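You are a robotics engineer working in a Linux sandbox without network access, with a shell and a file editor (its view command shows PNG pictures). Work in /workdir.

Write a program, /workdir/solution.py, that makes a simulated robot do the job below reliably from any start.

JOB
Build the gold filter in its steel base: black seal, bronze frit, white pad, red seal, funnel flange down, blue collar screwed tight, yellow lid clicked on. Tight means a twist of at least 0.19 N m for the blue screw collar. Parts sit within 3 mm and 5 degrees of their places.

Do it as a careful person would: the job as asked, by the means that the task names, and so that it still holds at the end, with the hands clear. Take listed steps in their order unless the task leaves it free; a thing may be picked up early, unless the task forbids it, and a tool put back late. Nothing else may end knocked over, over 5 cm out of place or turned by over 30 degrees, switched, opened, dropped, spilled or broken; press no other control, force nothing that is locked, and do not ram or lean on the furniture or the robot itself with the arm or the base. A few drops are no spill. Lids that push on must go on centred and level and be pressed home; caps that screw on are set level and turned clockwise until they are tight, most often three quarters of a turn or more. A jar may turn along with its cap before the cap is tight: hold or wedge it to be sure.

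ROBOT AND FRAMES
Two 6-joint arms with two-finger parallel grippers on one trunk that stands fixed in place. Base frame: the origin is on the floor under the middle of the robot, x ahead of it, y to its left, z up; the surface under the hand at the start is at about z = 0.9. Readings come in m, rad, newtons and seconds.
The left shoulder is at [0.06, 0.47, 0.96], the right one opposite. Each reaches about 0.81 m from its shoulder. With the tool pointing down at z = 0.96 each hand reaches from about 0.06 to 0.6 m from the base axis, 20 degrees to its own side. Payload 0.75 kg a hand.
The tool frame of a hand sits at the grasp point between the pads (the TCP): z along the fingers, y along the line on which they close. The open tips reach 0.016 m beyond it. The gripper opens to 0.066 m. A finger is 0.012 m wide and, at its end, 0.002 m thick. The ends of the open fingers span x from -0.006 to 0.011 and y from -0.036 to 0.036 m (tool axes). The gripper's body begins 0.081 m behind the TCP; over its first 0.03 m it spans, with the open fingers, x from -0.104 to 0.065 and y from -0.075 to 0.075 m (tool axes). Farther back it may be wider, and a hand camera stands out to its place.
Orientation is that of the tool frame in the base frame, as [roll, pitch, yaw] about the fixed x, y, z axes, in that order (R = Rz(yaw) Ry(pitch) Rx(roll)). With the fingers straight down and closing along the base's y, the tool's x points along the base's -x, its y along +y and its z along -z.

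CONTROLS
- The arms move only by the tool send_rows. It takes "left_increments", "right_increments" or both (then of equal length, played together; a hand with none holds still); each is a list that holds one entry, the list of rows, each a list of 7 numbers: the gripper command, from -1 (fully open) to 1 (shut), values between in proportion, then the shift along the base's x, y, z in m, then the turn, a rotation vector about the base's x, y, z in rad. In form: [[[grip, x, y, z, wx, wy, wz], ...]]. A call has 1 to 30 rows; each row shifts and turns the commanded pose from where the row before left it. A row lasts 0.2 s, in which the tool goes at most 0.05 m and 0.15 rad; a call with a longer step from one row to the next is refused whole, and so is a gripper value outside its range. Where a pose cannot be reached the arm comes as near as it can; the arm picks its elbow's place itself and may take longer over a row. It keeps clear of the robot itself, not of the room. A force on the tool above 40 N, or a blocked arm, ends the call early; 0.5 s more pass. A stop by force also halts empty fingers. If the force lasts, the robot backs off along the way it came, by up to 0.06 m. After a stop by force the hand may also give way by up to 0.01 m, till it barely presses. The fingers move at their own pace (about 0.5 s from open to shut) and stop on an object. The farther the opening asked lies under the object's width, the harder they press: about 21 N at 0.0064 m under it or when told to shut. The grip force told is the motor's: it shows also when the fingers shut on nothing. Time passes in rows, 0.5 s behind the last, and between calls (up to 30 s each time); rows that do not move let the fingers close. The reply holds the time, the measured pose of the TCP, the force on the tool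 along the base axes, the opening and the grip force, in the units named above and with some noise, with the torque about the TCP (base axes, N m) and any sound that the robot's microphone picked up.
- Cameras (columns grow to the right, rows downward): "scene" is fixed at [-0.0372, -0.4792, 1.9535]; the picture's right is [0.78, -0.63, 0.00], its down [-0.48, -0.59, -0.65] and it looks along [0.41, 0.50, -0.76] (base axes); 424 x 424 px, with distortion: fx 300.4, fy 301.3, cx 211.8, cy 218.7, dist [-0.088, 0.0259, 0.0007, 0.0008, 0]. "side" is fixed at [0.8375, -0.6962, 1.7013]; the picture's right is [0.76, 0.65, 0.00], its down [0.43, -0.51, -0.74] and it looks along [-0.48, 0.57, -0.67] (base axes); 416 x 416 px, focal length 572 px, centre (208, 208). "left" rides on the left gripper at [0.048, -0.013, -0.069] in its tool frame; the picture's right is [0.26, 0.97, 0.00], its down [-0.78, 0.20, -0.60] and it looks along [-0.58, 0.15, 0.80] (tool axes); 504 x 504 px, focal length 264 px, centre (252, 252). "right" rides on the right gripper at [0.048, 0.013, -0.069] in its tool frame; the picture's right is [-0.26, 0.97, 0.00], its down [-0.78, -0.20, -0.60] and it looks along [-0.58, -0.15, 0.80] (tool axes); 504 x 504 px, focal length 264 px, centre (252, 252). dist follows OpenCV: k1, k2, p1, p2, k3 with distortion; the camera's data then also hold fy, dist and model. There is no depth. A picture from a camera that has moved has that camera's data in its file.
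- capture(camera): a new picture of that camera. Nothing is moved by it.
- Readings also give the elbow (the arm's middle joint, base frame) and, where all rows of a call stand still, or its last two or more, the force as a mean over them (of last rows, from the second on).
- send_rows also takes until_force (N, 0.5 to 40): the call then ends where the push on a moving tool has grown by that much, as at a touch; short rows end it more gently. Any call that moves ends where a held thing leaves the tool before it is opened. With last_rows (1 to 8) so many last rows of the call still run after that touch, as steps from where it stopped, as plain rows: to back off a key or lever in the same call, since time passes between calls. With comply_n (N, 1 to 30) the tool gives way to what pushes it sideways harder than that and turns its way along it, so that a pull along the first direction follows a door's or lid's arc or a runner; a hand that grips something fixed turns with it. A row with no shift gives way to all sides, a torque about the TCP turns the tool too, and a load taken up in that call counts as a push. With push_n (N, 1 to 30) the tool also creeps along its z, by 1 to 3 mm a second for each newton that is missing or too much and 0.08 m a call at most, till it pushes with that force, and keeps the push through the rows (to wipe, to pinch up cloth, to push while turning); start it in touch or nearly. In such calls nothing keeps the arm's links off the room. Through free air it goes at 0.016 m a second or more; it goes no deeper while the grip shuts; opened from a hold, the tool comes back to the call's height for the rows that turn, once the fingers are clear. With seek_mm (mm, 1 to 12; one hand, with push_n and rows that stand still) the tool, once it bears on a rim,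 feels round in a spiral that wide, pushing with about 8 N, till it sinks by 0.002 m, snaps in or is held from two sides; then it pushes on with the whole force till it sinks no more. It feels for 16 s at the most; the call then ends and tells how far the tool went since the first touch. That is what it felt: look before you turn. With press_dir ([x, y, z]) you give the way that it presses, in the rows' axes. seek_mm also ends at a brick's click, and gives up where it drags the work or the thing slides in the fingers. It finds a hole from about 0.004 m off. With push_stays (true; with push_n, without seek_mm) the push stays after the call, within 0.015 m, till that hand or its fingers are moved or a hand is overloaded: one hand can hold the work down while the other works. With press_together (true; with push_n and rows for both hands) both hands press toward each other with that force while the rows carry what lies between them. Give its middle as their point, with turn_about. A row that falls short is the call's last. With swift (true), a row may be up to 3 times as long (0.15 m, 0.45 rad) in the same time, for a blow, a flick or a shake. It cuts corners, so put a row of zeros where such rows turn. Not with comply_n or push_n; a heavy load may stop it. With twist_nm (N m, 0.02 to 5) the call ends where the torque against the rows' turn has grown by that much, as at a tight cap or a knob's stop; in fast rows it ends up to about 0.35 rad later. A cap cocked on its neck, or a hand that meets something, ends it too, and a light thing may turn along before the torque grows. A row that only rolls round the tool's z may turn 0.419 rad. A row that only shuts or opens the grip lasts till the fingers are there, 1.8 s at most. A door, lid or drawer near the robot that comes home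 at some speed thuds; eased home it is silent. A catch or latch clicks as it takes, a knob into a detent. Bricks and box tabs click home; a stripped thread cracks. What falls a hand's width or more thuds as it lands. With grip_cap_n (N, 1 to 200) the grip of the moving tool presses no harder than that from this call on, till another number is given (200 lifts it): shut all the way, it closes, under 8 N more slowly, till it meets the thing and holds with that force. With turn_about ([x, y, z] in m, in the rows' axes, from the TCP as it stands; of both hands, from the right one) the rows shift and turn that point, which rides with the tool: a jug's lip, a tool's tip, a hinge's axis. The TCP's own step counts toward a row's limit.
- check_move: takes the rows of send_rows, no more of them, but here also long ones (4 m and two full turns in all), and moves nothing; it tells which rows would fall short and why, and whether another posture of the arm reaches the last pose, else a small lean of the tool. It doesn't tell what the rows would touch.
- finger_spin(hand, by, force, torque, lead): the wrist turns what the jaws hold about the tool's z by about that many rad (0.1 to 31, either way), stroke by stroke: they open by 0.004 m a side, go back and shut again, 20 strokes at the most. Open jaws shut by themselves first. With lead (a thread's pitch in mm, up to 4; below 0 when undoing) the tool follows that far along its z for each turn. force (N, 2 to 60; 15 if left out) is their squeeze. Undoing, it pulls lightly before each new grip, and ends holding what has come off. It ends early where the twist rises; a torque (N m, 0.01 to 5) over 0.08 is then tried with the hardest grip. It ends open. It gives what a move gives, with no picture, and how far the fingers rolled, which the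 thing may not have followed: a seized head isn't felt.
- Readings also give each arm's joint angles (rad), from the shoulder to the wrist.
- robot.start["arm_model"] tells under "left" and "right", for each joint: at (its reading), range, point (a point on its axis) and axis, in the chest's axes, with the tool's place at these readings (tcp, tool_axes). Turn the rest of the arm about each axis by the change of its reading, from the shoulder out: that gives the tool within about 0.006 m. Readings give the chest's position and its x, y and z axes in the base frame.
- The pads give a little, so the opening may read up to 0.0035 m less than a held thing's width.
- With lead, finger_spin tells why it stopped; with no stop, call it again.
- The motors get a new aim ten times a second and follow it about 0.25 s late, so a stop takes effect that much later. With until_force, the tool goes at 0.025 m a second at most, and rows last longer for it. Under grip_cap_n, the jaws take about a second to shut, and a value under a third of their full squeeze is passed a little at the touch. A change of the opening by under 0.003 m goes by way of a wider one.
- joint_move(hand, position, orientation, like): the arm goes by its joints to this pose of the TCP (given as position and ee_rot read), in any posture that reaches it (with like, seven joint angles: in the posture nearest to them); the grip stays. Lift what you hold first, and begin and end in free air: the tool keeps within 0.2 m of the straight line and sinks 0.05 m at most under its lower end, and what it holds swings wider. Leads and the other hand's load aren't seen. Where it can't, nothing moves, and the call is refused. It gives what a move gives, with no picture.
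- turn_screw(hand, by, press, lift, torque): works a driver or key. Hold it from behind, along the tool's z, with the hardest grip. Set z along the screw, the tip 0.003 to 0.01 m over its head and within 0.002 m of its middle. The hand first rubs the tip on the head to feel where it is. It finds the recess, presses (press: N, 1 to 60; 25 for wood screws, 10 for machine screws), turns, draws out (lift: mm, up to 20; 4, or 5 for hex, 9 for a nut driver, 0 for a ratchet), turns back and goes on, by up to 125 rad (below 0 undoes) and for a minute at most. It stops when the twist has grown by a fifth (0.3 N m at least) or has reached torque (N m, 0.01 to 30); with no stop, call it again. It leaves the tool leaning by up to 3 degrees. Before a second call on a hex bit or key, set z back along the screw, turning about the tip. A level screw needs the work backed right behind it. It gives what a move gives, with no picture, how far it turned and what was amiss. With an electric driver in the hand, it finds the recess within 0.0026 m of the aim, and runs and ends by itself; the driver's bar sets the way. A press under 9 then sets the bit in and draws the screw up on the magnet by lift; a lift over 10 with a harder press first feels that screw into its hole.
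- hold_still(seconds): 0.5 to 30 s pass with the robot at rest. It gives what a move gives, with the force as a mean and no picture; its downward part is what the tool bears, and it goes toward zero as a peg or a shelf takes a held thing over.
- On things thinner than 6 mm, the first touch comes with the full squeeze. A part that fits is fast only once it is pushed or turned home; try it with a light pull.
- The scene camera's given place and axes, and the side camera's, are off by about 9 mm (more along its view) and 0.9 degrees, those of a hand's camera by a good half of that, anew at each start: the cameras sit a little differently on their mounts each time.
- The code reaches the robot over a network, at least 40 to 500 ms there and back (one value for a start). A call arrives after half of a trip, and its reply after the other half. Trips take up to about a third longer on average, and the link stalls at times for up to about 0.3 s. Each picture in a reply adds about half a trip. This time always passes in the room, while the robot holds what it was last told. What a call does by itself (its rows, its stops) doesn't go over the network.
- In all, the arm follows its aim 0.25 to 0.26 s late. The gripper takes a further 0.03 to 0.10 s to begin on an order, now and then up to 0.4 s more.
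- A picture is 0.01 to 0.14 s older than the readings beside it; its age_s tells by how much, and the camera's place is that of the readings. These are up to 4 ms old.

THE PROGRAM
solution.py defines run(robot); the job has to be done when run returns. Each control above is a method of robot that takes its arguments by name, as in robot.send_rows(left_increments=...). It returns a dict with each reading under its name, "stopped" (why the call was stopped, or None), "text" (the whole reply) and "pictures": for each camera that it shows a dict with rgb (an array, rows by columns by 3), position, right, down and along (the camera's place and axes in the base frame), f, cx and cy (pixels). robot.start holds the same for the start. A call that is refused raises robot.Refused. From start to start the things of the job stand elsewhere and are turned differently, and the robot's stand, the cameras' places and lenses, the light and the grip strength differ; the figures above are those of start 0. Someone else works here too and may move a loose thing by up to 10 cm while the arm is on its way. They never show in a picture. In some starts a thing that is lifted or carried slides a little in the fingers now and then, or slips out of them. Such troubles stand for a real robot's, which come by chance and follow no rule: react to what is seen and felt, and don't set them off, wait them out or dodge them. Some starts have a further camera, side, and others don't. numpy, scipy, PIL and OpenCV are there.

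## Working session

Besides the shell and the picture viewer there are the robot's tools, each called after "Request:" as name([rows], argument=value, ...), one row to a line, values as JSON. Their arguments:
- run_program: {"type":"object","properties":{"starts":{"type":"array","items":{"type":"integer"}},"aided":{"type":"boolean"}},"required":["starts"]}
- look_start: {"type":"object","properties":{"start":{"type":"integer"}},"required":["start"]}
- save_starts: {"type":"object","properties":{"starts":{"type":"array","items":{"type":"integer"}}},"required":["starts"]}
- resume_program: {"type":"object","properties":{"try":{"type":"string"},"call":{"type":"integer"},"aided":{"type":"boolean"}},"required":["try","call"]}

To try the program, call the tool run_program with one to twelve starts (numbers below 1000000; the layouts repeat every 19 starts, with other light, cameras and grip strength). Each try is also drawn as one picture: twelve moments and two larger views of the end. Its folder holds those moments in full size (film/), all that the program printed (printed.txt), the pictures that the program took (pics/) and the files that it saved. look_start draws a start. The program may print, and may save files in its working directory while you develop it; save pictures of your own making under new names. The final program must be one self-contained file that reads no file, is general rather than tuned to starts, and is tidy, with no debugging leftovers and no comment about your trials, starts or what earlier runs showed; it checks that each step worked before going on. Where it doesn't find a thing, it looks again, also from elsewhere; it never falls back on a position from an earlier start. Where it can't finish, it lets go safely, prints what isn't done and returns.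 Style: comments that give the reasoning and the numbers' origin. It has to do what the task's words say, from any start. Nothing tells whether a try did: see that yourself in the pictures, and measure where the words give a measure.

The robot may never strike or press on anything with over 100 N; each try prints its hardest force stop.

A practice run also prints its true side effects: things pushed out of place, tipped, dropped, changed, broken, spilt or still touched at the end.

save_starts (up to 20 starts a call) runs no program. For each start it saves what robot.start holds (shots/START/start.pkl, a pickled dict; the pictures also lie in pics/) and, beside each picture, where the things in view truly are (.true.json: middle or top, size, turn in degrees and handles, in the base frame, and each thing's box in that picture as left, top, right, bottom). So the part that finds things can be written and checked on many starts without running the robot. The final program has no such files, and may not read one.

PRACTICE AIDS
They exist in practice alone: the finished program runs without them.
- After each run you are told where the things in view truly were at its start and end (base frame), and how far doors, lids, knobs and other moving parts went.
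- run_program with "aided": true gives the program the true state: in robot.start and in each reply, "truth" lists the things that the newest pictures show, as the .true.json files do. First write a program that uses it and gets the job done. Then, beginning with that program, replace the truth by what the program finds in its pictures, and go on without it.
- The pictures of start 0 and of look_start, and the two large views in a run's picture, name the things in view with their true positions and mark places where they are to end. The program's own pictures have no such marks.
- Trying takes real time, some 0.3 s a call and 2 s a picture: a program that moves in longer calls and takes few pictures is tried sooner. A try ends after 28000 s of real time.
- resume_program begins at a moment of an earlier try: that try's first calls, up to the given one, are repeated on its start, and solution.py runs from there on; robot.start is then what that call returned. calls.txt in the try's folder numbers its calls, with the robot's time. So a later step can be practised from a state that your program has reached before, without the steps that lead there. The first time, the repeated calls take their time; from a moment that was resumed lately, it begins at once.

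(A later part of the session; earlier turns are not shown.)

View /workdir/view/a.png

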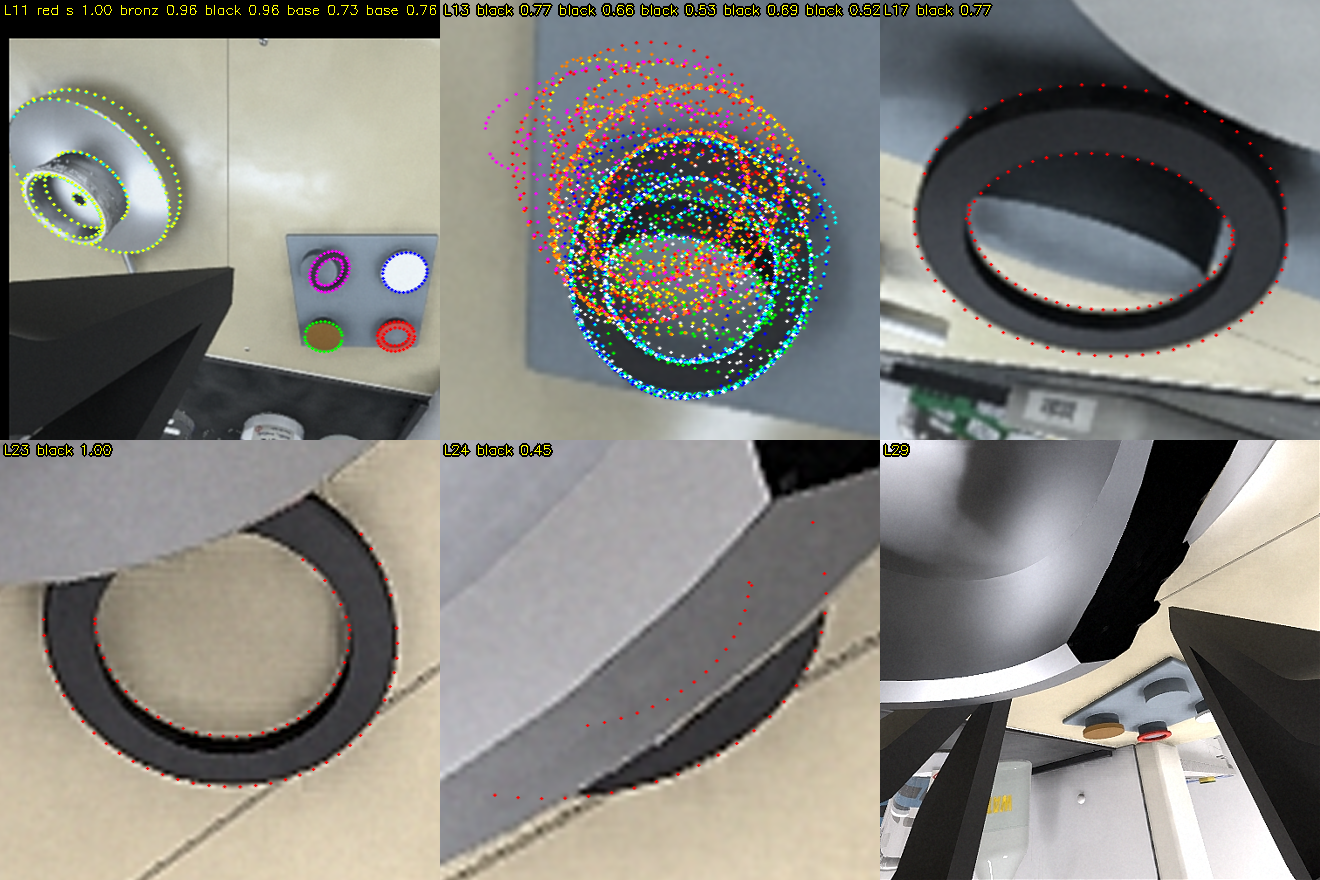

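```bash
cd /workdir && cat src/g_steps.py
```

```text
# ---------------------------------------------------------------- the steps

# Heights of each part's underside over the bench when it is in place. The four discs make a stack of 12 mm
# on the well's floor; the funnel's spigot stands on that; the collar's ledge closes on the flange.
SEATS = dict(zip(DISCS, WELL_FLOOR + np.cumsum([0] + [SHAPES[name].height for name in DISCS])))
SEATS.update({"funnel": 56 * MM, "collar": 50 * MM, "lid": 108 * MM})
FUNNEL_TOP = 116 * MM
LEDGE = 16 * MM                  # from the collar's underside up to its ledge
# Ways of the collar's ledge over the funnel's top, as stops (mm outward, mm down, degrees of lean). They differ by what
# the estimates may be off. At 8 degrees the ledge, 4 mm thick, would wedge on the tube, so the lean is given up on the way.
THREADINGS = [[(-2.5, 0, 10), (1.5, 0.5, 10), (1.5, 3.5, 5), (1, 7, 1), (0.5, 11, 0)],
              [(-1.5, 2, 5), (1.5, 6, 5), (0.5, 11, 0)],
              [(-2, 0, 8), (2.5, 0.5, 8), (2, 5, 4), (0.5, 11, 0)]]
READS_HIGH = 1.2 * MM            # from above, the base's rounded edges make it seem this much lower than it is
THREAD_TOP = 54 * MM             # where the collar rests before it is turned
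THREAD = 720 * DEG               # two turns of 2 mm from there to its seat; the twist builds up over the last 25 degrees
OVER_COLLAR = 22 * MM * UP       # from the grip on the collar to where the open fingers are free of it
TIGHT = 0.19                     # N m, from the task
TWIST_FRICTION = 0.11            # N m: about the most that the wrist reads while the collar turns freely

# The lowest height to which the hand brings each part, and the height that the part has to get over first.
WAYS_IN = {name: (RIM, RIM + 4 * MM) for name in DISCS}
WAYS_IN.update({"funnel": (SEATS["funnel"], RIM), "collar": (THREAD_TOP, FUNNEL_TOP), "lid": (SEATS["lid"], FUNNEL_TOP)})


class Job(Handler):
    """The seven parts, in their order. Each is picked, set on the base, and then checked and made fast."""

    def __init__(self, robot):
        super().__init__(robot)
        self.funnel = self.things["funnel"]
        self.turned = 0.0                # how far the collar has been screwed on

    def over_base(self, thing):
        """The part's place in the frame of the base, and its tilt against it."""
        place, axes = thing.pose()
        return (place - self.base.place) @ self.base.axes, angle(axes[:, 2], self.base.axes[:, 2])

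    def height(self, thing):
        return self.over_base(thing)[0][2]

    def look_at_work(self, but=None):
        """Tracks the base, the tall parts on it and the part in the hand."""
        standing = [thing for thing in self.assembly() if thing.name not in DISCS and thing is not but]
        if not any(self.look(*standing, in_view=0.12)):
            self.world.doubt(self.base, 6 * MM, 0, 0)
            fit = max((self.measure(thing, hops=30) for thing in standing), key=lambda fit: fit.merit(in_view=0.12))
            # From some sides steel shows faint edges: a poor fit counts if this wider search leads to the same place,
            # or if so much of the outline is in view that it cannot be chance.
            if fit.merit(in_view=0.12) < (0.43 if flat(fit.correction) < 2 * MM else 0.65 - 0.15 * fit.in_view):
                self.base.lose()
                self.arm.shun()
                raise Setback("the base is not where it was")
            self.world.accept(self.arm, self.picture, fit)
        if self.held():
            self.check_hold(self.held())

    def carry(self, thing, heights):
        """Brings the held part over the base, to the upper of these heights. Returns the hand's heading."""
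        self.call(thing.holder)
        heading = self.heading_at_base(self.arm, thing, self.tilt, heights)[1]
        if heading is None:
            raise Setback("this grip does not reach the base")
        axes = self.level_axes(thing, heading)
        # A tilted hand's camera looks ahead, so the hand stops short at first to have the base in view.
        above = self.base.pose((0, 0, heights[1] + 0.02))[0] - axes @ thing.place - axes[:, 2] * (0.07, 0.07, 0)
        self.travel(above, axes, above[2])
        self.world.doubt(self.base, 1 * MM, 0.2 * MM, 0.1 * DEG)
        self.look_at_work()
        self.hover(thing, heading, self.base, heights[1] - 3 * MM, 3 * MM, 5 * MM)
        return heading

    def hover(self, thing, heading, guide, height, sideways, upright, lean=0.0):
        """Holds the part at this height on the axis of the guide (base or funnel), as checked in a picture.

        A lean lowers the side that is nearer to the arm.
        """
        def target():
            return guide.pose((0, 0, height - (0 if guide is self.base else self.height(guide))))[0]

        for _ in range(5):
            axes = self.level_axes(thing, heading) @ rot([0, -lean, 0])
            self.arm.settle(target(), axes, thing.place, 0.8 * sideways, 0.8 * upright)
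            self.look_at_work()
            miss = target() - thing.pose()[0]
            if flat(miss) < sideways and abs(miss[2]) < upright:
                return

    def sink(self, thing, goal):
        """Lowers the held part past this height. Where it catches, it feels for the way under a light push."""
        self.arm.shift(UP * (goal - 2 * MM - self.height(thing)), pace=0.003)
        for options in (None, {}, {"seek_mm": 2.5}, {"seek_mm": 4}):
            if options is not None:
                self.arm.press(8 if options else 5, 5, **options)
            self.world.doubt(thing, 0.3 * MM, 0.5 * MM, 1 * DEG)
            self.look_at_work()
            if self.height(thing) < goal:
                return True
        return False

    def expect(self, thing, height, looseness=1):
        """Takes a part to be on the base at this height. The doubts are those of its play there, times the looseness."""
        doubts = looseness * np.array([0.7 * MM, 1.5 * MM, 1.5 * DEG])
        self.world.put(thing, *self.base.pose((0, 0, height)), *doubts, self.base)

    def let_go(self, thing, height):
        self.arm.set_grip(OPEN)
        self.expect(thing, height)

    def stand_back(self):
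        """Takes the open hand up and back, so that its camera has the whole work in view."""
        place, axes = self.arm.pose()
        if place[2] < self.cruise() + 0.03:
            stops = [self.raised(place + step, axes, 0, 0.25) for step in (UP * 0.015, (UP - axes[:, 2]) * 0.025)]
            self.through([(stop, axes) for stop in stops], 0.01)

    def inspect(self, thing, heights):
        """Finds a tall part on the base, near one of these heights. Returns its height and whether it is true."""
        def merit(guess):
            self.expect(thing, *guess)
            return self.measure(thing, hops=3 * guess[1]).merit(in_view=0.2) - 0.015 * guess[1]

        for _ in range(3):
            self.stand_back()
            self.look_at_work(but=thing)
            self.expect(thing, *max([(height, looseness) for height in heights for looseness in (1, 4)], key=merit))
            # Halfway between the support of a part that is there and of the base's own edges.
            if self.track(thing, in_view=0.2, support=0.58 if thing.shape.clear else 0.72):
                place, tilt = self.over_base(thing)
                return place[2] - READS_HIGH, flat(place) < 2.5 * MM and tilt < 4 * DEG
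        thing.lose()
        raise Setback("it is not on the base")

    def take_off(self, thing, why):
        """Counts a part that sits badly as loose, so that it is picked from where it is and set on anew."""
        self.world.put(thing, *thing.pose(), 1 * MM, 2 * MM, 4 * DEG)
        raise Setback(why)

    def reach_over(self, point, drag=(0, 0, 0)):
        """Brings the fingertips 30 mm over a point of the base's frame. Returns their lowest point and the hand's axes."""
        places = [self.base.pose(point + UP * over)[0] + on for on in (np.zeros(3), drag) for over in (0, 0.03)]
        for arm in self.arms_by_readiness():
            for tilt in TILTS:
                tips = TIP_CORNER if tilt > 5 * DEG else TIP_MIDDLE
                heading = self.best_heading(arm, places, tilt, tips, self.assembly())[1]
                if heading is not None:
                    axes = tool_axes(heading, tilt)
                    self.call(arm)
                    self.travel(places[1] - axes @ tips, axes, 0)
                    return tips, axes
        raise Setback("the base is out of reach")

    def poke(self, point, force, drag=(0, 0, 0)):
        """Presses the shut fingertips down at a point of the base's frame, and may drag them on from there.

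        With no force, they stay 2 mm over the point and move through the air.
        """
        tips, axes = self.reach_over(point, drag)
        arm = self.arm
        self.look_at_work()
        arm.set_grip(SHUT, grip_cap_n=200)
        arm.settle(self.base.pose(point + UP * 0.012)[0], axes, tips, 1 * MM, 3 * MM)
        arm.go(self.base.pose(point + UP * 0.002)[0], axes, tips, pace=0.003)
        if force:
            arm.press(force, 10)
        place = arm.pose(tips)[0]
        if flat(drag) and place[2] > self.base.pose((0, 0, RIM - 3 * MM))[0][2]:
            arm.go(place + drag, axes, tips, pace=0.002, **(pushing(4) if force else {}))
        arm.shift(UP * 0.03, pace=0.01)
        arm.set_grip(OPEN)

    # -- discs

    def set_disc(self, thing, heading):
        """The fingers do not fit into the well beside a disc, so it is let go just over the rim."""
        overhang = max(0, -((tip_corners(self.arm.opening) - thing.place) @ thing.axes[:, 2]).min())
        self.hover(thing, heading, self.base, RIM + overhang + 2.5 * MM, 0.9 * MM, 1.8 * MM)
        self.let_go(thing, SEATS[thing.name])

    def lie_of(self, thing):
        """The best fit of a disc in the well, lying flat or leaning on the rim; None if it is not there.

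        It cannot jam farther down, for even its diagonal is shorter than the well is wide.
        """
        seat, radius = SEATS[thing.name], thing.shape.radius
        poses = [(0, UP * seat, np.eye(3))]
        for turn in np.arange(0, 360, 30) * DEG:
            for overhang in np.array([0, 3, 8]) * MM:
                side = rot(UP * turn)[:, 0]
                axes = rot(np.cross(side, UP) * np.arcsin((RIM - seat) / (2 * radius - overhang)))
                poses.append((0.05, side * 20 * MM + UP * RIM - axes @ side * (radius - overhang), axes))
        walls = [(self.base.shape, *self.base.pose())]
        doubt = np.diag(np.repeat([0.8 * MM, 2 * DEG], [3, 2]) ** 2)
        # Bare steel may mirror something dark, so the black seal has to show its edges as well as its colour.
        best = (0.5 if thing.name == "black seal" else 0, None)
        for handicap, place, axes in poses:
            place, axes = self.base.pose(place)[0], self.base.axes @ axes
            colour = face_colour(self.picture, thing.shape, place, axes, walls)
            # The well's shade may darken the disc.
            if colour is not None and in_range(colour - self.arm.bench + [(0, 0, 0), (0.5, 0, 0)], thing.shape).any():
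                fit = Fit(self.picture, thing.shape.sunk, place, axes, doubt, np.zeros(5), walls, 1)
                best = max(best, (fit.support - 0.03 * fit.surprise - handicap, fit), key=lambda item: item[0])
        return best[1]

    def topple(self):
        """A disc that stands on its edge in the well shows too little to be fitted, but a sweep over the rim lays it down.

        It most likely slipped from one finger first, so the first sweep is along their closing line.
        """
        across = rot(UP * (self.facing() + self.searches * 60 * DEG))[:, 1]
        self.poke(UP * (RIM + 6 * MM) + (across * 27 * MM) @ self.base.axes, 0, drag=across * -45 * MM)

    def secure_disc(self, thing):
        """A leaning disc is pressed down at its high edge, and drawn off the rim."""
        unseen = 0
        for force in (6, 8, 10, 12, 12, 12, 12):
            self.stand_back()
            self.look_at_work()
            fit = self.lie_of(thing)
            if fit is None:
                unseen += 1
                if unseen == 2:
                    self.topple()
                if unseen == 3:
                    thing.lose()
                    raise Setback("it is not in the well")
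                continue
            normal = fit.axes[:, 2] @ self.base.axes
            if angle(normal, UP) < 4.5 * DEG:
                return
            uphill = unit(UP - normal * normal[2])
            top = (fit.place - self.base.place) @ self.base.axes + normal * thing.shape.height
            self.poke(top + uphill * 16 * MM, force, drag=unit(uphill * (1, 1, 0)) * -15 * MM)
        print(f"{thing.name}: may still lean a little; the funnel's seat will tell")

    # -- funnel

    def set_funnel(self, thing, heading):
        for _ in range(3):
            self.hover(thing, heading, self.base, RIM + 5 * MM, 0.9 * MM, 2 * MM)
            if self.sink(thing, RIM - 1 * MM):
                self.arm.press(6, 5)
                self.let_go(thing, SEATS["funnel"])
                return
        raise Setback("it does not go into the well")

    def secure_funnel(self, thing):
        height, true = self.inspect(thing, [SEATS["funnel"], RIM])
        # On the rim, or on a disc that is askew, it would stand 4 mm high; glare on the base can add 2 mm.
        if height > SEATS["funnel"] + 2.7 * MM or not true:
            self.take_off(thing, "it does not stand in the well")

    # -- collar

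    def thread_on(self, collar, heading, stops):
        """Brings the collar's ledge over the funnel's top. Returns whether it got past.

        The skirt has 3.7 mm of play round the tube, but the ledge only 0.5 mm, and feeling for the way
        would drag the loose funnel along. So the collar leans: its low side passes the tube with room
        to spare, and is drawn up against it on the way down, which leaves all the play to the high side.
        """
        self.hover(collar, heading, self.funnel, FUNNEL_TOP - LEDGE + 6 * MM, 0.8 * MM, 2 * MM, stops[0][2] * DEG)
        top, outward = self.funnel.pose((0, 0, self.funnel.shape.height))[0], rot(UP * heading)[:, 0]
        ledge = collar.place + collar.axes[:, 2] * LEDGE
        level = self.level_axes(collar, heading)
        self.through([(top + (outward * out - UP * down) * MM, level @ rot([0, -lean * DEG, 0]), ledge)
                      for out, down, lean in stops], 0.002)
        self.world.doubt(self.funnel, 0.4 * MM, 0, 1 * DEG)
        self.look_at_work()
        return self.height(collar) < FUNNEL_TOP - LEDGE - 1.5 * MM

    def set_collar(self, thing, heading):
        self.hover(thing, heading, self.funnel, FUNNEL_TOP + 7 * MM, 1.5 * MM, 3 * MM, 5 * DEG)
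        if not any(self.thread_on(thing, heading, stops) for stops in THREADINGS * 3):
            self.arm.shun()
            self.hover(thing, heading, self.funnel, FUNNEL_TOP + 7 * MM, 3 * MM, 3 * MM)
            raise Setback("it does not go over the funnel")
        # The tube guides it over the neck better than the soft arm does.
        self.hover(thing, heading, self.base, RIM + 4 * MM, 1 * MM, 3 * MM)
        self.let_go(thing, THREAD_TOP)

    def stroke_range(self, centre, point):
        """The arm and the least tilt with which a hand can swing widely round the collar, and the ends of that swing."""
        places = [centre, centre + OVER_COLLAR]
        for tilt in TILTS:
            for arm in self.arms_by_readiness():
                middle = arm.heading(centre)
                for half in np.array([45, 40, 35, 30]) * DEG:
                    if all(np.isfinite(self.strain(arm, places, tool_axes(middle + end, tilt), point, self.assembly()))
                           for end in (half, -half)):
                        return arm, tilt, middle + half, middle - half
        raise Trouble("the collar is out of reach for turning")

    def facing(self):
        """The hand's heading, from its closing line."""
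        across = self.arm.pose()[1][:, 1]
        return np.arctan2(-across[0], across[1])

    def arc(self, turn, centre, point, step, start=None):
        """Joint readings that turn the hand about the base's axis, with a point of the tool at this centre."""
        path = [self.arm.joints if start is None else start]
        axes = self.arm.true(path[0])[1]
        for share in np.linspace(0, 1, int(abs(turn) / step) + 2)[1:]:
            path += self.arm.line(centre, rot(self.base.axes[:, 2] * turn * share) @ axes, point, start=path[-1])[-1:]
        return path[1:]

    def grip_collar(self, collar, axes):
        """Comes down round the collar from just over it, and takes it with the hardest grip: it must not slide."""
        arm = self.arm
        width, point = GRIPS["collar"]
        self.look_at_work()
        centre = self.base.pose((0, 0, self.height(collar) + collar.shape.height / 2))[0]
        arm.settle(centre + OVER_COLLAR, axes, point, 2 * MM, 5 * MM)
        arm.go(centre, axes, point, pace=0.008)
        arm.settle(centre, axes, point, 1 * MM, 2.5 * MM)
        arm.set_grip(SHUT, grip_cap_n=200)
        if not arm.holds(width):
            raise Setback("the fingers missed it")

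    def stroke(self, last, twists):
        """Turns the collar clockwise up to the hand's last heading, and notes the twist near the thread's end.

        A push of 5 N starts the thread, and lets the base's friction hold 0.5 N m instead of 0.3.
        """
        arm, point = self.arm, GRIPS["collar"][1]
        free = THREAD - 50 * DEG - self.turned
        while not tight(twists) and self.facing() > last + 5 * DEG:
            before, centre = self.facing(), arm.pose(point)[0]
            if free > 10 * DEG:
                arm.follow(self.arc(-min(free, before - last), centre, point, 0.1), twist_nm=0.3, **pushing(5))
                free = 0
            else:
                arm.send(arm.rows([arm.joints] + self.arc(-6 * DEG, centre, point, 2.1 * DEG)), **pushing(5))
                twists.append(arm.reply[arm.side + "_moment"][2])
            self.turned += before - self.facing()

    def secure_collar(self, collar):
        resting = THREAD_TOP - (THREAD_TOP - SEATS["collar"]) * min(self.turned / THREAD, 1)
        if self.inspect(collar, [resting, RIM, FUNNEL_TOP - LEDGE, FUNNEL_TOP])[0] > RIM + 5 * MM:
            self.take_off(collar, "it is stuck on the funnel")
        centre, point = collar.middle(), GRIPS["collar"][1]
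        arm, tilt, first, last = self.stroke_range(centre, point)
        axes = tool_axes(first, tilt)
        self.call(arm)
        self.travel(centre - axes @ point, axes, centre[2] + 0.06)
        twists = []
        while True:
            self.grip_collar(collar, axes)
            self.stroke(last, twists)
            arm.set_grip(OPEN)
            self.world.doubt(self.base, 2 * MM, 0.1 * MM, 0.1 * DEG)
            self.world.doubt(collar, 0.3 * MM, 2 * MM, 1 * DEG)
            if tight(twists) or self.turned > THREAD + 120 * DEG:
                break
            # The hand turns back above the collar, where its fingers are 13 mm clear of the tube.
            centre = arm.pose(point)[0] + OVER_COLLAR
            lift = arm.line(centre, arm.pose()[1], point, pace=0.012)
            arm.follow(lift + self.arc(first - self.facing(), centre, point, 0.1, lift[-1]))
        height, true = self.inspect(collar, [SEATS["collar"], THREAD_TOP, RIM])
        if not (tight(twists) and true and height < SEATS["collar"] + 2.5 * MM):
            # The count of turns is no longer to be trusted: from here on, feel for the end all the way.
            self.turned = THREAD - 50 * DEG
            raise Setback("it is not screwed home")
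        print(f"collar: turned by {self.turned / DEG:.0f} degrees, twist {max(twists):.2f} N m")

    # -- lid

    def clicked(self):
        """Whether the lid was last heard to click on rather than to pop off."""
        heard = " ".join(self.heard)
        return max(heard.rfind("snap"), heard.rfind("click")) > heard.rfind("pop")

    def set_lid(self, thing, heading):
        self.heard.clear()
        for _ in range(3):
            self.hover(thing, heading, self.funnel, FUNNEL_TOP + 5 * MM, 0.7 * MM, 2 * MM)
            if self.sink(thing, FUNNEL_TOP - 2 * MM):
                # It clicks at 10 to 20 N. The pads bear 15 N at most without sliding; the fingertips can do the rest.
                self.arm.press(12)
                self.let_go(thing, SEATS["lid"])
                return
        raise Setback("it does not go onto the funnel")

    def secure_lid(self, thing):
        """The last millimetre does not show, so the lid is always pressed home, and harder if no click is heard."""
        heights = [SEATS["lid"], FUNNEL_TOP - 4 * MM, FUNNEL_TOP]
        height = self.inspect(thing, heights)[0]
        for force in (20, 26):
            if flat(self.over_base(thing)[0]) > 4 * MM and not self.clicked():
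                self.take_off(thing, "it lies off the funnel's middle")
            self.poke(UP * (height + thing.shape.height), force)
            height = self.inspect(thing, heights)[0]
            if self.clicked():
                return
        # With one side caught on the funnel's rim it stands 4 mm high; that shows better from above than its tilt.
        if height > SEATS["lid"] + 2.5 * MM:
            self.take_off(thing, "it does not click on")

    # -- all of it

    def recover(self, thing):
        """Frees the hand after a setback, unless it is only the base that has to be looked for."""
        if thing.holder is not self.arm:
            self.arm.set_grip(OPEN)
        elif self.arm.width is None:
            self.arm.set_grip(OPEN)
            thing.lose()
        elif flat(self.over_base(thing)[0]) < 0.01 and self.height(thing) < WAYS_IN[thing.name][1] - 4 * MM:
            self.let_go(thing, SEATS[thing.name])
        elif self.base.known:
            self.set_down(thing, *self.source)

    def locate(self, thing):
        """Looks for the base and for a part, if they are lost. A part that is not on the bench may be on the base."""
        if not self.base.known and not self.find_again(self.base):
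            raise Setback("the base is not to be seen")
        if not thing.known and not self.find_again(thing):
            self.expect(thing, SEATS[thing.name])
            self.reach_over(UP * (WAYS_IN[thing.name][1] - 0.01))

    def install(self, thing):
        set_on, secure = {"funnel": (self.set_funnel, self.secure_funnel), "collar": (self.set_collar, self.secure_collar),
                          "lid": (self.set_lid, self.secure_lid)}.get(thing.name, (self.set_disc, self.secure_disc))
        lowest, entry = WAYS_IN[thing.name]
        heights = (lowest, entry + 0.02)
        for attempt in range(12):
            try:
                if attempt:
                    self.recover(thing)
                self.locate(thing)
                if thing.holder is None:
                    self.pick(thing, heights)
                if thing.holder is not self.base:
                    set_on(thing, self.carry(thing, heights))
                secure(thing)
                return
            except Setback as setback:
                print(f"{thing.name}: {setback}; trying again")
        raise Trouble(f"the {thing.name} could not be put in place")

    def finish(self):
        """Sets down what a hand still holds, and takes the hands clear."""
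        for thing in self.things.values():
            if thing.holder in self.arms and thing.holder.width is not None:
                self.call(thing.holder)
                try:
                    self.set_down(thing, *self.source)
                except Setback:
                    self.arm.press(2, 30)        # then straight down, onto whatever is under it
        self.arm.set_grip(OPEN)
        self.park()


def tight(twists):
    """The joints stick and slip, so one high reading proves little: it takes three, or two if one is twice the need."""
    firm = [twist for twist in twists if twist > TIGHT + TWIST_FRICTION]
    return len(firm) >= 3 or (len(firm) == 2 and max(firm) > 2 * TIGHT + TWIST_FRICTION)


def run(robot):
    job = Job(robot)
    waiting = list(SEATS)
    try:
        job.survey()
        while waiting:
            job.install(job.things[waiting[0]])
            waiting.pop(0)
    except Exception as trouble:         # whatever it was, the hands still have to let go and get clear
        print(f"Stopped: {trouble}. Not done: {', '.join(waiting)}.")
    try:
        job.finish()
    except (Trouble, Setback) as trouble:
        print(f"The hand could not be parked: {trouble}.")
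```

```bash
cd /workdir && cat src/a_head.py src/b_shapes.py src/d_arm.py
```

```text
"""Assemble the gold filter in its steel base with two soft-jointed arms.

The joint readings put the hand millimetres and degrees from where it is, and the discs
have under a millimetre of play in the well. So all is steered by the hand cameras: every
part is a body of revolution whose outline is fitted to the picture, and one Kalman filter
turns these fits into the places of the parts and the errors of the joints.
"""
import copy

import cv2
import numpy as np
from scipy.spatial.transform import Rotation

MM = 0.001
DEG = np.pi / 180
BENCH = 0.9                      # height of the bench, from the task's description
UP = np.array([0.0, 0.0, 1.0])


class Trouble(Exception):
    """A step failed in a way that trying again does not mend."""


class Setback(Exception):
    """A step failed, but the part can be looked for and the step begun anew."""


def rot(vector):
    return cv2.Rodrigues(np.asarray(vector, float))[0]


def rotvec(R):
    return Rotation.from_matrix(R).as_rotvec()


def unit(v):
    return v / np.linalg.norm(v, axis=-1, keepdims=True)


def flat(v):
    """Length of the level part of a vector."""
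    return float(np.hypot(v[0], v[1]))


def swing(a, b):
    """Rotation vector of the shortest turn from direction a to direction b."""
    cross = np.cross(a, b)
    sine = np.linalg.norm(cross)
    return cross * (np.arctan2(sine, a @ b) / max(sine, 1e-12))


def angle(a, b):
    return float(np.linalg.norm(swing(a, b)))


def tool_axes(heading, tilt):
    """Fingers down, then tilted about their closing line to point along the heading."""
    return rot(UP * heading) @ rot([0, -tilt, 0]) @ np.diag([-1.0, 1.0, -1.0])


# ---------------------------------------------------------------- the parts

NEAR, FAR, ALL = 1, -1, 0        # which half of a circle, seen from the camera
OUTLINE, HOLE, CREASE = 1, -1, 0  # the part lies inside an edge, outside it, or on both sides


class Shape:
    """A body of revolution, given in mm from the middle of its underside.

    rings: circular edges (radius, height, half, kind) as seen from above; underside: those that show only from below;
    walls: upright outlines (radius, from, to); solids: hollow cylinders that hide things (bore, radius, from, to);
    face: a circle at its top side.
    Colours are (lightness, red - green, yellow - blue) in log units, less those of the bench:
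    colour holds their lower and upper bounds on the face, tint the way in which the part
    stands out from whatever is behind it.
    """

    def __init__(self, radius, height, rings, walls, solids, face, colour, tint, underside=(), clear=False):
        self.radius, self.height = radius * MM, height * MM
        self.rings, self.underside = ([(r * MM, z * MM, half, kind) for r, z, half, kind in each]
                                      for each in (rings, underside))
        self.walls = np.array(walls, float) * MM
        self.solids = np.array(solids, float) * MM
        self.face = np.array(face, float) * MM
        self.colour = np.array(colour, float)
        self.tint, self.clear = tint, clear
        self.held = self
        # The edge strength that makes a candidate: steel and clear plastic show fainter edges.
        self.likeness = 0.6 if height > 30 else 0.88

    def to_middle(self, axes):
        """From the middle of its underside to its very middle."""
        return axes[:, 2] * self.height / 2

    def sag(self, axes):
        """How far its lowest point lies under its middle."""
        return abs(axes[2, 2]) * self.height / 2 + flat(axes[:, 2]) * self.radius

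    def carrying(self, other, height):
        """This shape, partly hidden by another one that sits on its axis at this height."""
        laden = copy.copy(self)
        laden.solids = np.vstack([self.solids, other.solids + (0, 0, height, height)])
        return laden


def disc(radius, height, bore, colour, tint):
    rings = [(radius, height, FAR, OUTLINE), (radius, 0, NEAR, OUTLINE)]
    creases = [(radius, height, NEAR, CREASE)]
    if bore:
        rings += [(bore, height, NEAR, HOLE), (bore, 0, FAR, HOLE)]
        creases += [(bore, height, FAR, CREASE)]
    body = ([], [(bore, radius, 0, height)], (16 if bore else 12, height), colour)
    shape = Shape(radius, height, rings, *body, tint)
    # From as near as in the fingers, the edges of its top side show too, and must not be taken for the outline.
    shape.held = Shape(radius, height, rings + creases, *body, tint)
    # The well's wall mirrors a disc that lies in it, so there its edges are sought without regard to its tint.
    shape.sunk = Shape(radius, height, rings, *body, None)
    return shape


# The edges as they show in close views from several sides (light parts look a little larger than dark ones).
SHAPES = {
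    "black seal": disc(18.28, 3, 13.35, [(-1.6, -0.5), (-0.2, 0.08), (-0.4, -0.05)], (-1.2, 0, 0)),
    "bronze frit": disc(18.57, 4, 0, [(-1.1, -0.2), (0.16, 0.4), (0.3, 0.85)], (-0.2, 0.7, 0.7)),
    "white pad": disc(18.72, 2, 0, [(0.08, 0.8), (-0.18, 0.04), (-0.4, -0.06)], (2.0, 0, 0)),
    "red seal": disc(18.28, 3, 13.35, [(-1.0, 0.0), (0.45, 1.2), (0.0, 0.65)], (0, 1.4, 0)),
    "base": Shape(50, 60,
                  [(49.25, 24, FAR, CREASE), (49.35, 24.4, NEAR, CREASE), (50, 2.5, NEAR, CREASE),
                   (23.1, 28, NEAR, CREASE), (22.65, 60.2, FAR, CREASE), (20.7, 60, NEAR, CREASE),
                   (19.25, 58.6, ALL, CREASE), (19.25, 44.1, FAR, CREASE), (3.9, 44.1, ALL, CREASE)],
                  [(50, 4, 21), (23.1, 30, 43)],
                  [(0, 49, 0, 24), (0, 22.9, 0, 44), (19.25, 22.8, 44, 58.5), (20.6, 22.5, 58, 60)],
                  (42, 24), [(-0.7, 0.6), (-0.15, 0.02), (-0.35, -0.09)], None),
    "funnel": Shape(22.5, 60,
                    [(19.9, 60, FAR, OUTLINE), (20, 59.8, NEAR, CREASE), (16.95, 60, ALL, CREASE),
                     (22.5, 8.3, FAR, OUTLINE), (22.5, 4.9, NEAR, OUTLINE),
                     (14.6, 8.9, NEAR, HOLE), (14.6, 4.5, FAR, HOLE)],
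                    [(20, 25, 57)], [(0, 20, 4, 60)],
                    (18.5, 8), [(-0.4, 0.3), (-0.15, 0.02), (-0.3, -0.09)], (0, -3, -8), clear=True),
    "collar": Shape(28.5, 20,
                    [(28.15, 20, FAR, OUTLINE), (20.55, 20, NEAR, HOLE), (20.55, 20, FAR, CREASE),
                     (28.5, 0.45, NEAR, OUTLINE), (23.7, 0.45, FAR, HOLE)],
                    [(28.9, 3, 14)], [(23.9, 28.1, 1, 16.1), (20.55, 28.1, 16.1, 20)],
                    (24, 19), [(-1.2, 0.2), (-0.6, 0.0), (-1.6, -0.5)], (0, 0, -1.0),
                    [(28.5, 0.45, FAR, CREASE), (23.7, 0.45, NEAR, CREASE), (20.55, 16.1, FAR, HOLE)]),
    "lid": Shape(23.5, 12,
                 [(23.35, 12, FAR, OUTLINE), (23.35, 12, NEAR, CREASE), (23.4, 0.5, NEAR, OUTLINE)],
                 [(23.5, 2, 9)], [(20.2, 23.3, 1, 8), (0, 23.3, 8, 12)],
                 (14, 11), [(-0.5, 0.3), (-0.1, 0.19), (0.35, 1.7)], (0, 0, 1.0),
                 [(23.4, 0.5, FAR, CREASE), (20.2, 0, ALL, CREASE), (20.2, 8, ALL, CREASE)]),
}
DISCS = ("black seal", "bronze frit", "white pad", "red seal")
COLOURFUL = ("collar", "red seal", "bronze frit", "lid")
PEDESTAL = 15 * MM               # the discs lie on posts of this height
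RIM, WELL_FLOOR = 60 * MM, 44 * MM           # heights on the base


# ---------------------------------------------------------------- the arms

JOINTS = [0, 1, 3, 4, 5, 6]      # the readings list seven angles; the third is a placeholder
ELBOW, PITCH, ROLL = 2, 4, 5
# Friction lets a joint rest this far (rad) behind its command; measured by reversing each joint.
PLAY = np.array([1.5, 11, 6, 1.5, 1.5, 2]) * 1e-3
SINKING = np.array([0, 1, 1, 0, 0, 0])       # the way in which the joints lag while the hand presses down
FULL_OPENING = 0.066
OPEN, SHUT = -1.0, 1.0


def pushing(force):
    return {"push_n": force, "press_dir": [0, 0, -1]}


def camera_axes(data):
    return Rotation.from_matrix(np.column_stack([data["right"], data["down"], data["along"]])).as_matrix()


class Arm:
    """One arm. Poses are true ones as far as they are known: of the readings plus their estimated errors."""

    def __init__(self, robot, side, heard):
        self.robot, self.side, self.heard = robot, side, heard
        start = robot.start
        model = start["arm_model"][side]
        chest, turned = np.array(start["chest position"]), np.array(start["chest axes"]).T
        self.at = np.array(model["at"])[JOINTS]
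        self.axis = unit(np.array(model["axis"])[JOINTS] @ turned.T)
        self.point = np.array(model["point"])[JOINTS] @ turned.T + chest
        self.tcp = turned @ model["tcp"] + chest
        self.tool = Rotation.from_matrix(turned @ np.array(model["tool_axes"]).T).as_matrix()
        self.limits = np.array(model["range"])[JOINTS]
        self.shoulder = self.point[1]
        self.wrist = (self.point[4] - self.tcp) @ self.tool
        self.span = np.linalg.norm(self.point[ELBOW] - self.shoulder) + np.linalg.norm(self.point[4] - self.point[ELBOW])
        self.offset = np.zeros(6)        # the readings' lasting error
        self.flex = np.zeros(6)          # and the part of it that changes with the posture
        self.grip = OPEN
        self.width = None                # of the part in the fingers
        self.bench = None                # the bench's colour in this hand's camera
        self.shunned = []                # poses at which something went wrong: the next try comes from another side
        self.read(start)
        self.command = self.last_seen_from = self.joints
        self.mount = self.given_mount = self.mount_in(start["pictures"][side])

    def read(self, reply):
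        self.reply = reply
        self.joints = np.array(reply[self.side + "_joint angles"])[JOINTS]
        self.match(np.array(reply[self.side + "_position"]),
                   Rotation.from_euler("xyz", reply[self.side + "_ee_rot"]).as_matrix())
        self.opening = reply[self.side + "_gripper_width"]
        self.heard += [line for line in reply["text"].splitlines() if line.startswith("heard")]

    def match(self, place, axes):
        """Brings the angles in line with a pose of the tool, which is told with more digits than they are."""
        at, turned, spins, pivots = self.forward(self.joints)
        lever = 0.1                      # a radian counts as much as this many metres
        J = np.hstack([np.cross(spins, at - pivots), lever * spins]).T
        miss = np.r_[place - at, lever * rotvec(axes @ turned.T)]
        self.joints = self.joints + np.linalg.solve(J.T @ J + 0.02 ** 2 * np.eye(6), J.T @ miss)

    def mount_in(self, data):
        """The camera's place and axes in the tool frame, going by a picture's data and the present readings."""
        place, axes = self.forward(self.joints)[:2]
        return (data["position"] - place) @ axes, axes.T @ camera_axes(data)

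    def forward(self, joints):
        """Place and axes of the tool at these angles, with each joint's axis and a point on it."""
        R, t = np.eye(3), np.zeros(3)
        axes, points = [], []
        for axis, point, turn in zip(self.axis, self.point, joints - self.at):
            axes.append(R @ axis)
            points.append(R @ point + t)
            step = rot(axis * turn)
            t = t + R @ (point - step @ point)
            R = R @ step
        return R @ self.tcp + t, R @ self.tool, np.array(axes), np.array(points)

    def true(self, joints=None):
        return self.forward((self.joints if joints is None else joints) + self.offset + self.flex)

    def pose(self, point=(0, 0, 0)):
        """Where a point of the tool frame is now, and the tool's axes."""
        place, axes = self.true()[:2]
        return place + axes @ point, axes

    def solve(self, place, axes, point=(0, 0, 0), near=None):
        """The readings at which a point of the tool frame has this pose; None if it is out of reach."""
        if np.linalg.norm(place + axes @ (self.wrist - point) - self.shoulder) > self.span - 1 * MM:
            return None
        joints = (self.joints if near is None else near).copy()
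        for _ in range(50):
            at, turned, spins, pivots = self.true(joints)
            at = at + turned @ point
            miss = np.r_[place - at, rotvec(axes @ turned.T)]
            if abs(miss).max() < 1e-5:
                inside = (joints > self.limits[:, 0] + 0.05) & (joints < self.limits[:, 1] - 0.05)
                return joints if inside.all() else None
            J = np.hstack([np.cross(spins, at - pivots), spins]).T
            step = np.linalg.solve(J.T @ J + 1e-6 * np.eye(6), J.T @ miss)
            joints += step * min(1, 0.3 / abs(step).max())
            joints[ELBOW] = max(joints[ELBOW], 0.05)
        return None

    def heading(self, place):
        return float(np.arctan2(*(place - self.shoulder)[1::-1]))

    def posture(self, place, axes):
        """Angles to start solving from: the arm turned to the place, elbow up, wrist down."""
        heading = self.heading(place)
        facing = np.arctan2(axes[1, 1], axes[0, 1]) - np.pi / 2
        roll = (heading - facing + np.pi) % (2 * np.pi) - np.pi
        mirror = np.sign(self.axis[0, 2])                # the left arm counts these two the other way round
        return np.array([mirror * heading, 0.5, 1.0, 0, 1.2, mirror * roll])

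    def rows(self, commands):
        """The rows that lead through these commanded angles."""
        poses = [self.forward(command)[:2] for command in commands]
        return [[self.grip, *(b[0] - a[0]), *rotvec(b[1] @ a[1].T)] for a, b in zip(poses, poses[1:])]

    def send(self, rows, **options):
        """Plays these rows. Returns whether they ran to their end; a stop that was not asked for is a setback."""
        try:
            self.read(self.robot.send_rows(**{self.side + "_increments": [np.array(rows, float).tolist()]}, **options))
        except self.robot.Refused as refusal:
            raise Setback(refusal) from None
        stopped = self.reply["stopped"]
        if stopped or "push_n" in options:
            self.command = self.joints + SINKING * PLAY
        if self.width is not None and (not self.holds(self.width) or "left the tool" in str(stopped)):
            self.width = None
            raise Setback("it slipped out of the fingers")
        if stopped and not {"twist_nm", "seek_mm"} & set(options):
            self.shun()
            raise Setback(stopped)
        return not stopped

    def shun(self):
        self.shunned.append(self.pose())

    def out_of_reach(self, place, axes):
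        self.shunned.append((place, axes))
        return Setback(f"the {self.side} arm does not reach {np.round(place, 3)}")

    def holds(self, width):
        # The pads give by up to 3.5 mm.
        return -5 * MM < self.opening - width < 2.5 * MM

    def follow(self, path, **options):
        """Goes through these joint readings, a row each. Returns whether it got to their end.

        A joint that turns back stands still until its command has crossed its play, which would
        bend the path by up to 15 mm. So the play is taken up first, and wherever a joint turns back.
        """
        for first in range(0, len(path), 26):
            before = self.joints
            lag = np.clip((self.command - before) / PLAY, -1, 1)
            commands = [before + lag * PLAY]
            last = before if first == 0 else path[first - 1]
            for k, joints in enumerate(path[first:first + 26]):
                lag = np.where(abs(joints - last) > 3e-4, np.sign(joints - last), lag)
                if k == 0:
                    commands.append(before + lag * PLAY)
                commands.append(joints + lag * PLAY)
                last = joints
            self.command = commands[-1]
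            if abs(last - before).max() < 0.03 and not options:
                # The controller overlooks very small steps; a brief roll of the wrist makes it solve anew.
                commands += [self.command + np.eye(6)[ROLL] * turn for turn in (0.04, -0.04, 0)]
            if not self.send(self.rows(commands), **options):
                return False
        return True

    def line(self, place, axes, point=(0, 0, 0), pace=0.03, start=None):
        """Joint readings along the straight way to a pose, with at most the pace (m) to a row."""
        joints = self.joints if start is None else start
        here, turned = self.true(joints)[:2]
        here = here + turned @ point
        turn = rotvec(axes @ turned.T)
        count = int(max(np.linalg.norm(place - here) / pace, np.linalg.norm(turn) / min(0.11, 8 * pace))) + 1
        path = []
        for share in np.arange(1, count + 1) / count:
            joints = self.solve(here + share * (place - here), rot(share * turn) @ turned, point, joints)
            if joints is None:
                raise self.out_of_reach(place, axes)
            path.append(joints)
        return path

    def go(self, place, axes, point=(0, 0, 0), pace=0.03, **options):
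        return self.follow(self.line(place, axes, point, pace), **options)

    def shift(self, by, pace=0.02, **options):
        place, axes = self.pose()
        return self.go(place + by, axes, pace=pace, **options)

    def settle(self, place, axes, point, sideways, upright):
        """Corrects by the readings till the point is within these distances of the place.

        The big joints move in jerks of a millimetre or two at the hand, the wrist's in a third of that.
        So once the height is right, the wrist alone mends the rest, for a fraction of a degree of tilt.
        """
        for corrected in range(6):
            at, turned, spins, pivots = self.true()
            # In free air the joints' friction reads as 0.2 N m at the most. An overshoot ends with the first correction.
            if corrected and np.linalg.norm(self.reply[self.side + "_moment"]) > 0.55:
                self.shun()
                raise Setback("the hand is up against something")
            at = at + turned @ point
            miss = place - at
            if abs(miss[2]) > upright or flat(miss) > 3.5 * MM or np.linalg.norm(rotvec(axes @ turned.T)) > 2 * DEG:
                self.go(place, axes, point, pace=0.01)
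            elif flat(miss) > sideways:
                J = np.cross(spins, at - pivots).T[:2]
                ease = np.array([0.02, 0, 0, 1, 1, 0])
                self.follow([self.joints + 0.8 * ease * (J.T @ np.linalg.solve(J * ease @ J.T, miss[:2]))])
            else:
                return

    def press(self, force, rows=8, **options):
        """Lets the tool sink until it presses down with this force."""
        self.send([[self.grip, 0, 0, 0, 0, 0, 0]] * rows, **pushing(force), **options)

    def set_grip(self, grip, **options):
        self.grip, self.width = grip, None
        self.send([[grip, 0, 0, 0, 0, 0, 0]], **options)

    def capture(self, at_rest=False):
        """A picture. The joints creep on after a move, so their readings are renewed from the camera's place."""
        if at_rest:
            self.read(self.robot.hold_still(seconds=1.5))
        data = self.robot.capture(camera=self.side)["pictures"][self.side]
        if at_rest:
            self.given_mount = self.mount_in(data)
        axes = camera_axes(data) @ self.given_mount[1].T
        self.match(data["position"] - axes @ self.given_mount[0], axes)
        return Picture(data, self.joints, self.opening)
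```

```bash
cd /workdir && cat tools/ed.py && cat dev/tail.py && cat dev/discs.py && cat dev/all.py
```

```text
def sub(f,a,b,n=1):
    s=open(f).read(); assert s.count(a)>=1,(f,a); assert n==0 or s.count(a)==n,(f,a,s.count(a)); open(f,'w').write(s.replace(a,b))
H='/workdir/src/a_head.py'; B='/workdir/src/b_shapes.py'; V='/workdir/src/c_vision.py'; W='/workdir/src/e_world.py'; J='/workdir/src/f_job.py'; G='/workdir/src/g_steps.py'; A='/workdir/src/d_arm.py'

# ================================================================ development harness
import pickle as _pk, os as _os, sys as _sys, time as _time, traceback as _tb
np.set_printoptions(precision=3, suppress=True, linewidth=200)
TN={"base":"steel filter base","black seal":"black seal","bronze frit":"bronze frit","white pad":"white filter pad","red seal":"red seal","funnel":"clear filter funnel","collar":"blue screw collar","lid":"yellow funnel lid"}
_DETAIL=[]
def detail(*a): _DETAIL.append(' '.join(map(str,a)))
_print=print
def print(*a,**k):
    detail(*a); _print(*a,**k)
class Proxy:
    def __init__(s, robot, first=0):
        s.robot, s.start, s.n, s.log, s.truth, s.clock = robot, robot.start, first, [], {}, 0; s.Refused = robot.Refused
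    def __getattr__(s, name):
        def f(**k):
            r = getattr(s.robot, name)(**k); s.n += 1
            if r.get('truth'): s.truth = {t['name']: t for t in r['truth']}
            if name != 'capture':
                s.clock = r.get('clock')
                s.log.append((s.n, name, k, {a: b for a, b in r.items() if a not in ('pictures', 'truth')}))
                L = r['text'].split('\n'); i = max(j for j, l in enumerate(L) if l.startswith('chest axes'))
                side = 'left' if 'left_increments' in k else 'right'
                detail('   [%d]' % s.n, name, side[0], len(k.get(side + '_increments', [[]])[0]), {a: b for a, b in k.items() if 'incr' not in a and a not in ('press_dir', 'turn_about')} or '', 'p', r[side + '_position'], 'F', r[side + '_wrist_force'], 'Mz', r[side + '_moment'][2], 'w', r[side + '_gripper_width'], *L[i + 1:])
            return r
        return f
def snapshot(job):
    w = job.world
    return dict(P=w.P.copy(), working=job.arm and job.arm.side,
        arms={a.side: {k: (list(v) if isinstance(v, list) else v) for k, v in vars(a).items() if k not in ('robot',)} | {'reply': None} for a in job.arms},
        things={n: {k: (v.copy() if isinstance(v, np.ndarray) else v) for k, v in vars(t).items() if k not in ('shape',)} | dict(holder=None if t.holder is None else getattr(t.holder, 'side', 'base')) for n, t in w.things.items()},
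        extra={k: v for k, v in vars(job).items() if (isinstance(v, (int, float, str, bool, dict, set)) or k in ('source', 'post')) and k != 'things'})
def restore(job, s):
    job.world.P = s['P'].copy(); A = {a.side: a for a in job.arms}; A['base'] = job.base; A[None] = None
    job.arm = A[s['working']]; vars(job).update(s['extra'])
    for k, v in s['arms'].items(): vars(A[k]).update(v)
    job.left.heard = job.right.heard = job.heard
    for n, t in s['things'].items(): vars(job.things[n]).update(t, holder=A[t['holder']])
def true_place(truth, name):
    t = truth.get(TN[name])
    if not t: return None
    c = np.array(t['centre'], float)
    if name == 'base': y = np.radians(t['yaw']); c[:2] -= 0.011 * np.array([-np.sin(y), np.cos(y)])
    return c
def harness(robot, cls, resume=None):
    px = Proxy(robot)
    if resume:
        ck = _pk.load(open('/workdir/runs/' + resume[0] + '/marks.pkl', 'rb')); start0 = ck['start']; m = ck[resume[1]]
        px.start = start0; job = cls(px); restore(job, m['state']); px.n = m['n']; job.kw = m['kw']
    else: start0 = robot.start; job = cls(px)
    marks = {'start': start0}; looks = []
    def mark(name, **kw):
        while name in marks: name += '+'
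        marks[name] = dict(n=px.n, state=snapshot(job), kw=kw); detail('MARK', repr(name), 'call', px.n, 't', px.clock, kw)
    job.mark = mark
    W = job.world; prep, meas = W.prepare, W.measure
    def prepare(arm, p):
        looks.append(dict(n=px.n, side=arm.side, jpg=cv2.imencode('.png', p.raw['rgb'])[1], cam={k: p.raw[k] for k in ('f', 'cx', 'cy')}, joints=p.joints, opening=p.opening, state=snapshot(job), fits=[], truth=px.truth))
        prep(arm, p)
    def measure(arm, p, thing, *a, **k):
        f = meas(arm, p, thing, *a, **k)
        if k.get('tilts') is not None and len(k['tilts']) == 1 and 'hint' not in k: return f
        if f.in_view > 0:
            L = Outline(p, W.laden(thing), f.place, f.axes, W.others(thing))
            looks[-1]['fits'].append(dict(name=thing.name, pixels=L.pixels, groups=L.groups, support=f.support, in_view=f.in_view, surprise=f.surprise, corr=f.correction, place=f.place, axes=f.axes, eye=p.eye, cam=p.axes))
        extra = ''
        if thing.holder is not None and job.base.known:
            o, t = job.over_base(thing); extra = 'over %s %.1f' % ((o * 1000).round(1), t / DEG)
        t = px.truth.get(TN[thing.name]); b = true_place(px.truth, 'base')
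        if t and thing.holder is not None and b is not None: extra += ' TRUE %s tilt %s' % (((true_place(px.truth, thing.name) - b + UP * (0.03 - thing.shape.height / 2)) * 1000).round(0), t['tilt'])
        elif t: extra += ' TRUE %s yaw %s tilt %s' % (t['centre'], t['yaw'], t['tilt'])
        detail('  [%d] L%d %s %-11s view %.2f sup %.2f surp %.1f' % (px.n, len(looks) - 1, arm.side[0], thing.name, f.in_view, f.support, f.surprise), (f.correction[:3] * 1000).round(1), (f.correction[3:] / DEG).round(1), extra)
        return f
    W.prepare, W.measure = prepare, measure
    init = Picture.__init__
    def pinit(s, data, *a): init(s, data, *a); s.raw = data
    Picture.__init__ = pinit
    def wrap(name, before=None, after=None):
        fn = getattr(job, name)
        def g(*a, **k):
            if before: before(*a)
            r = fn(*a, **k)
            if after: after(r, *a)
            return r
        setattr(job, name, g)
    wrap('install', lambda t: mark(t.name))
    wrap('carry', lambda t, *a: mark('carry ' + t.name), lambda r, t, *a: mark('above ' + t.name, heading=r))
    for n in ('disc', 'funnel', 'collar', 'lid'): wrap('secure_' + n, lambda t: mark('secure ' + t.name))
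    wrap('recover', lambda t: mark('recover ' + t.name))
    wrap('stroke', None, lambda r, last, tw: detail('STROKE', round(job.turned / DEG), tw))
    def well(r, t):
        looks[-1]['well'] = t.name; tt = px.truth.get(TN[t.name]); b = true_place(px.truth, 'base')
        lean = r and round(angle(r.axes[:, 2], job.base.axes[:, 2]) / DEG, 1)
        (detail if r is not None and lean < 3 and not (tt and tt['tilt'] > 2) else print)('WELL', t.name, 'L%d' % (len(looks) - 1), lean, r and round(r.support, 2), tt and b is not None and ('TRUE', ((true_place(px.truth, t.name) - b + UP * (0.03 - t.shape.height / 2)) * 1000).round(0), tt['tilt']))
    wrap('lie_of', None, well)
    was = {}
    def slid(r, t):
        d = (t.place - was['p']) * 1000; a = angle(t.axes[:, 2], was['a']) / DEG
        if (np.linalg.norm(d) > 2.5 or a > 6) and was['sd'] < 0.9: print('SLID', t.name, 'call', px.n, d.round(1), round(a))
    wrap('check_hold', lambda t: was.update(p=t.place.copy(), a=t.axes[:, 2].copy(), sd=np.sqrt(job.world.P[t.index[0], t.index[0]]) * 1000), slid)
    wrap('plan', None, lambda r, t, *a: detail('PLAN', t.name, r[0].side, 'tilt', round(r[1] / DEG), 'heading', round(r[2] / DEG)))
    wrap('let_go', lambda t, *a: detail('LET GO', t.name, (job.over_base(t)[0] * 1000).round(1), round(job.over_base(t)[1] / DEG, 1)))
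    def finish():
        Picture.__init__ = init
        _pk.dump(marks, open('marks.pkl', 'wb')); _pk.dump(dict(looks=looks, calls=px.log, start=start0), open('log.pkl', 'wb'))
        open('detail.txt', 'w').write('\n'.join(_DETAIL) + '\n')
    return job, px, finish
def guarded(robot, body, resume=None):
    job, px, finish = harness(robot, Job, resume); t = _time.process_time()
    try: body(job, px)
    except Exception: print(_tb.format_exc()[-700:])
    finally: print('cpu %.0f' % (_time.process_time() - t)); finish()
def rest(job, first):
    names = list(SEATS)
    for n in names[names.index(first):]: job.install(job.things[n])
    job.finish()
def run(robot):
    def body(job, px):
        job.survey()
        for n in DISCS: job.install(job.things[n])
    guarded(robot, body)
_run = run
def run(robot):
    def body(job, px):
        cls = globals()['Job']; globals()['Job'] = lambda r: job
        def logged(fn):
            def g(*a):
                try: return fn(*a)
                except (Trouble, Setback): raise
                except Exception: print(_tb.format_exc()[-900:]); raise
            return g
        job.install, job.survey = logged(job.install), logged(job.survey)
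        try: _run(px)
        finally: globals()['Job'] = cls
    guarded(robot, body)
```

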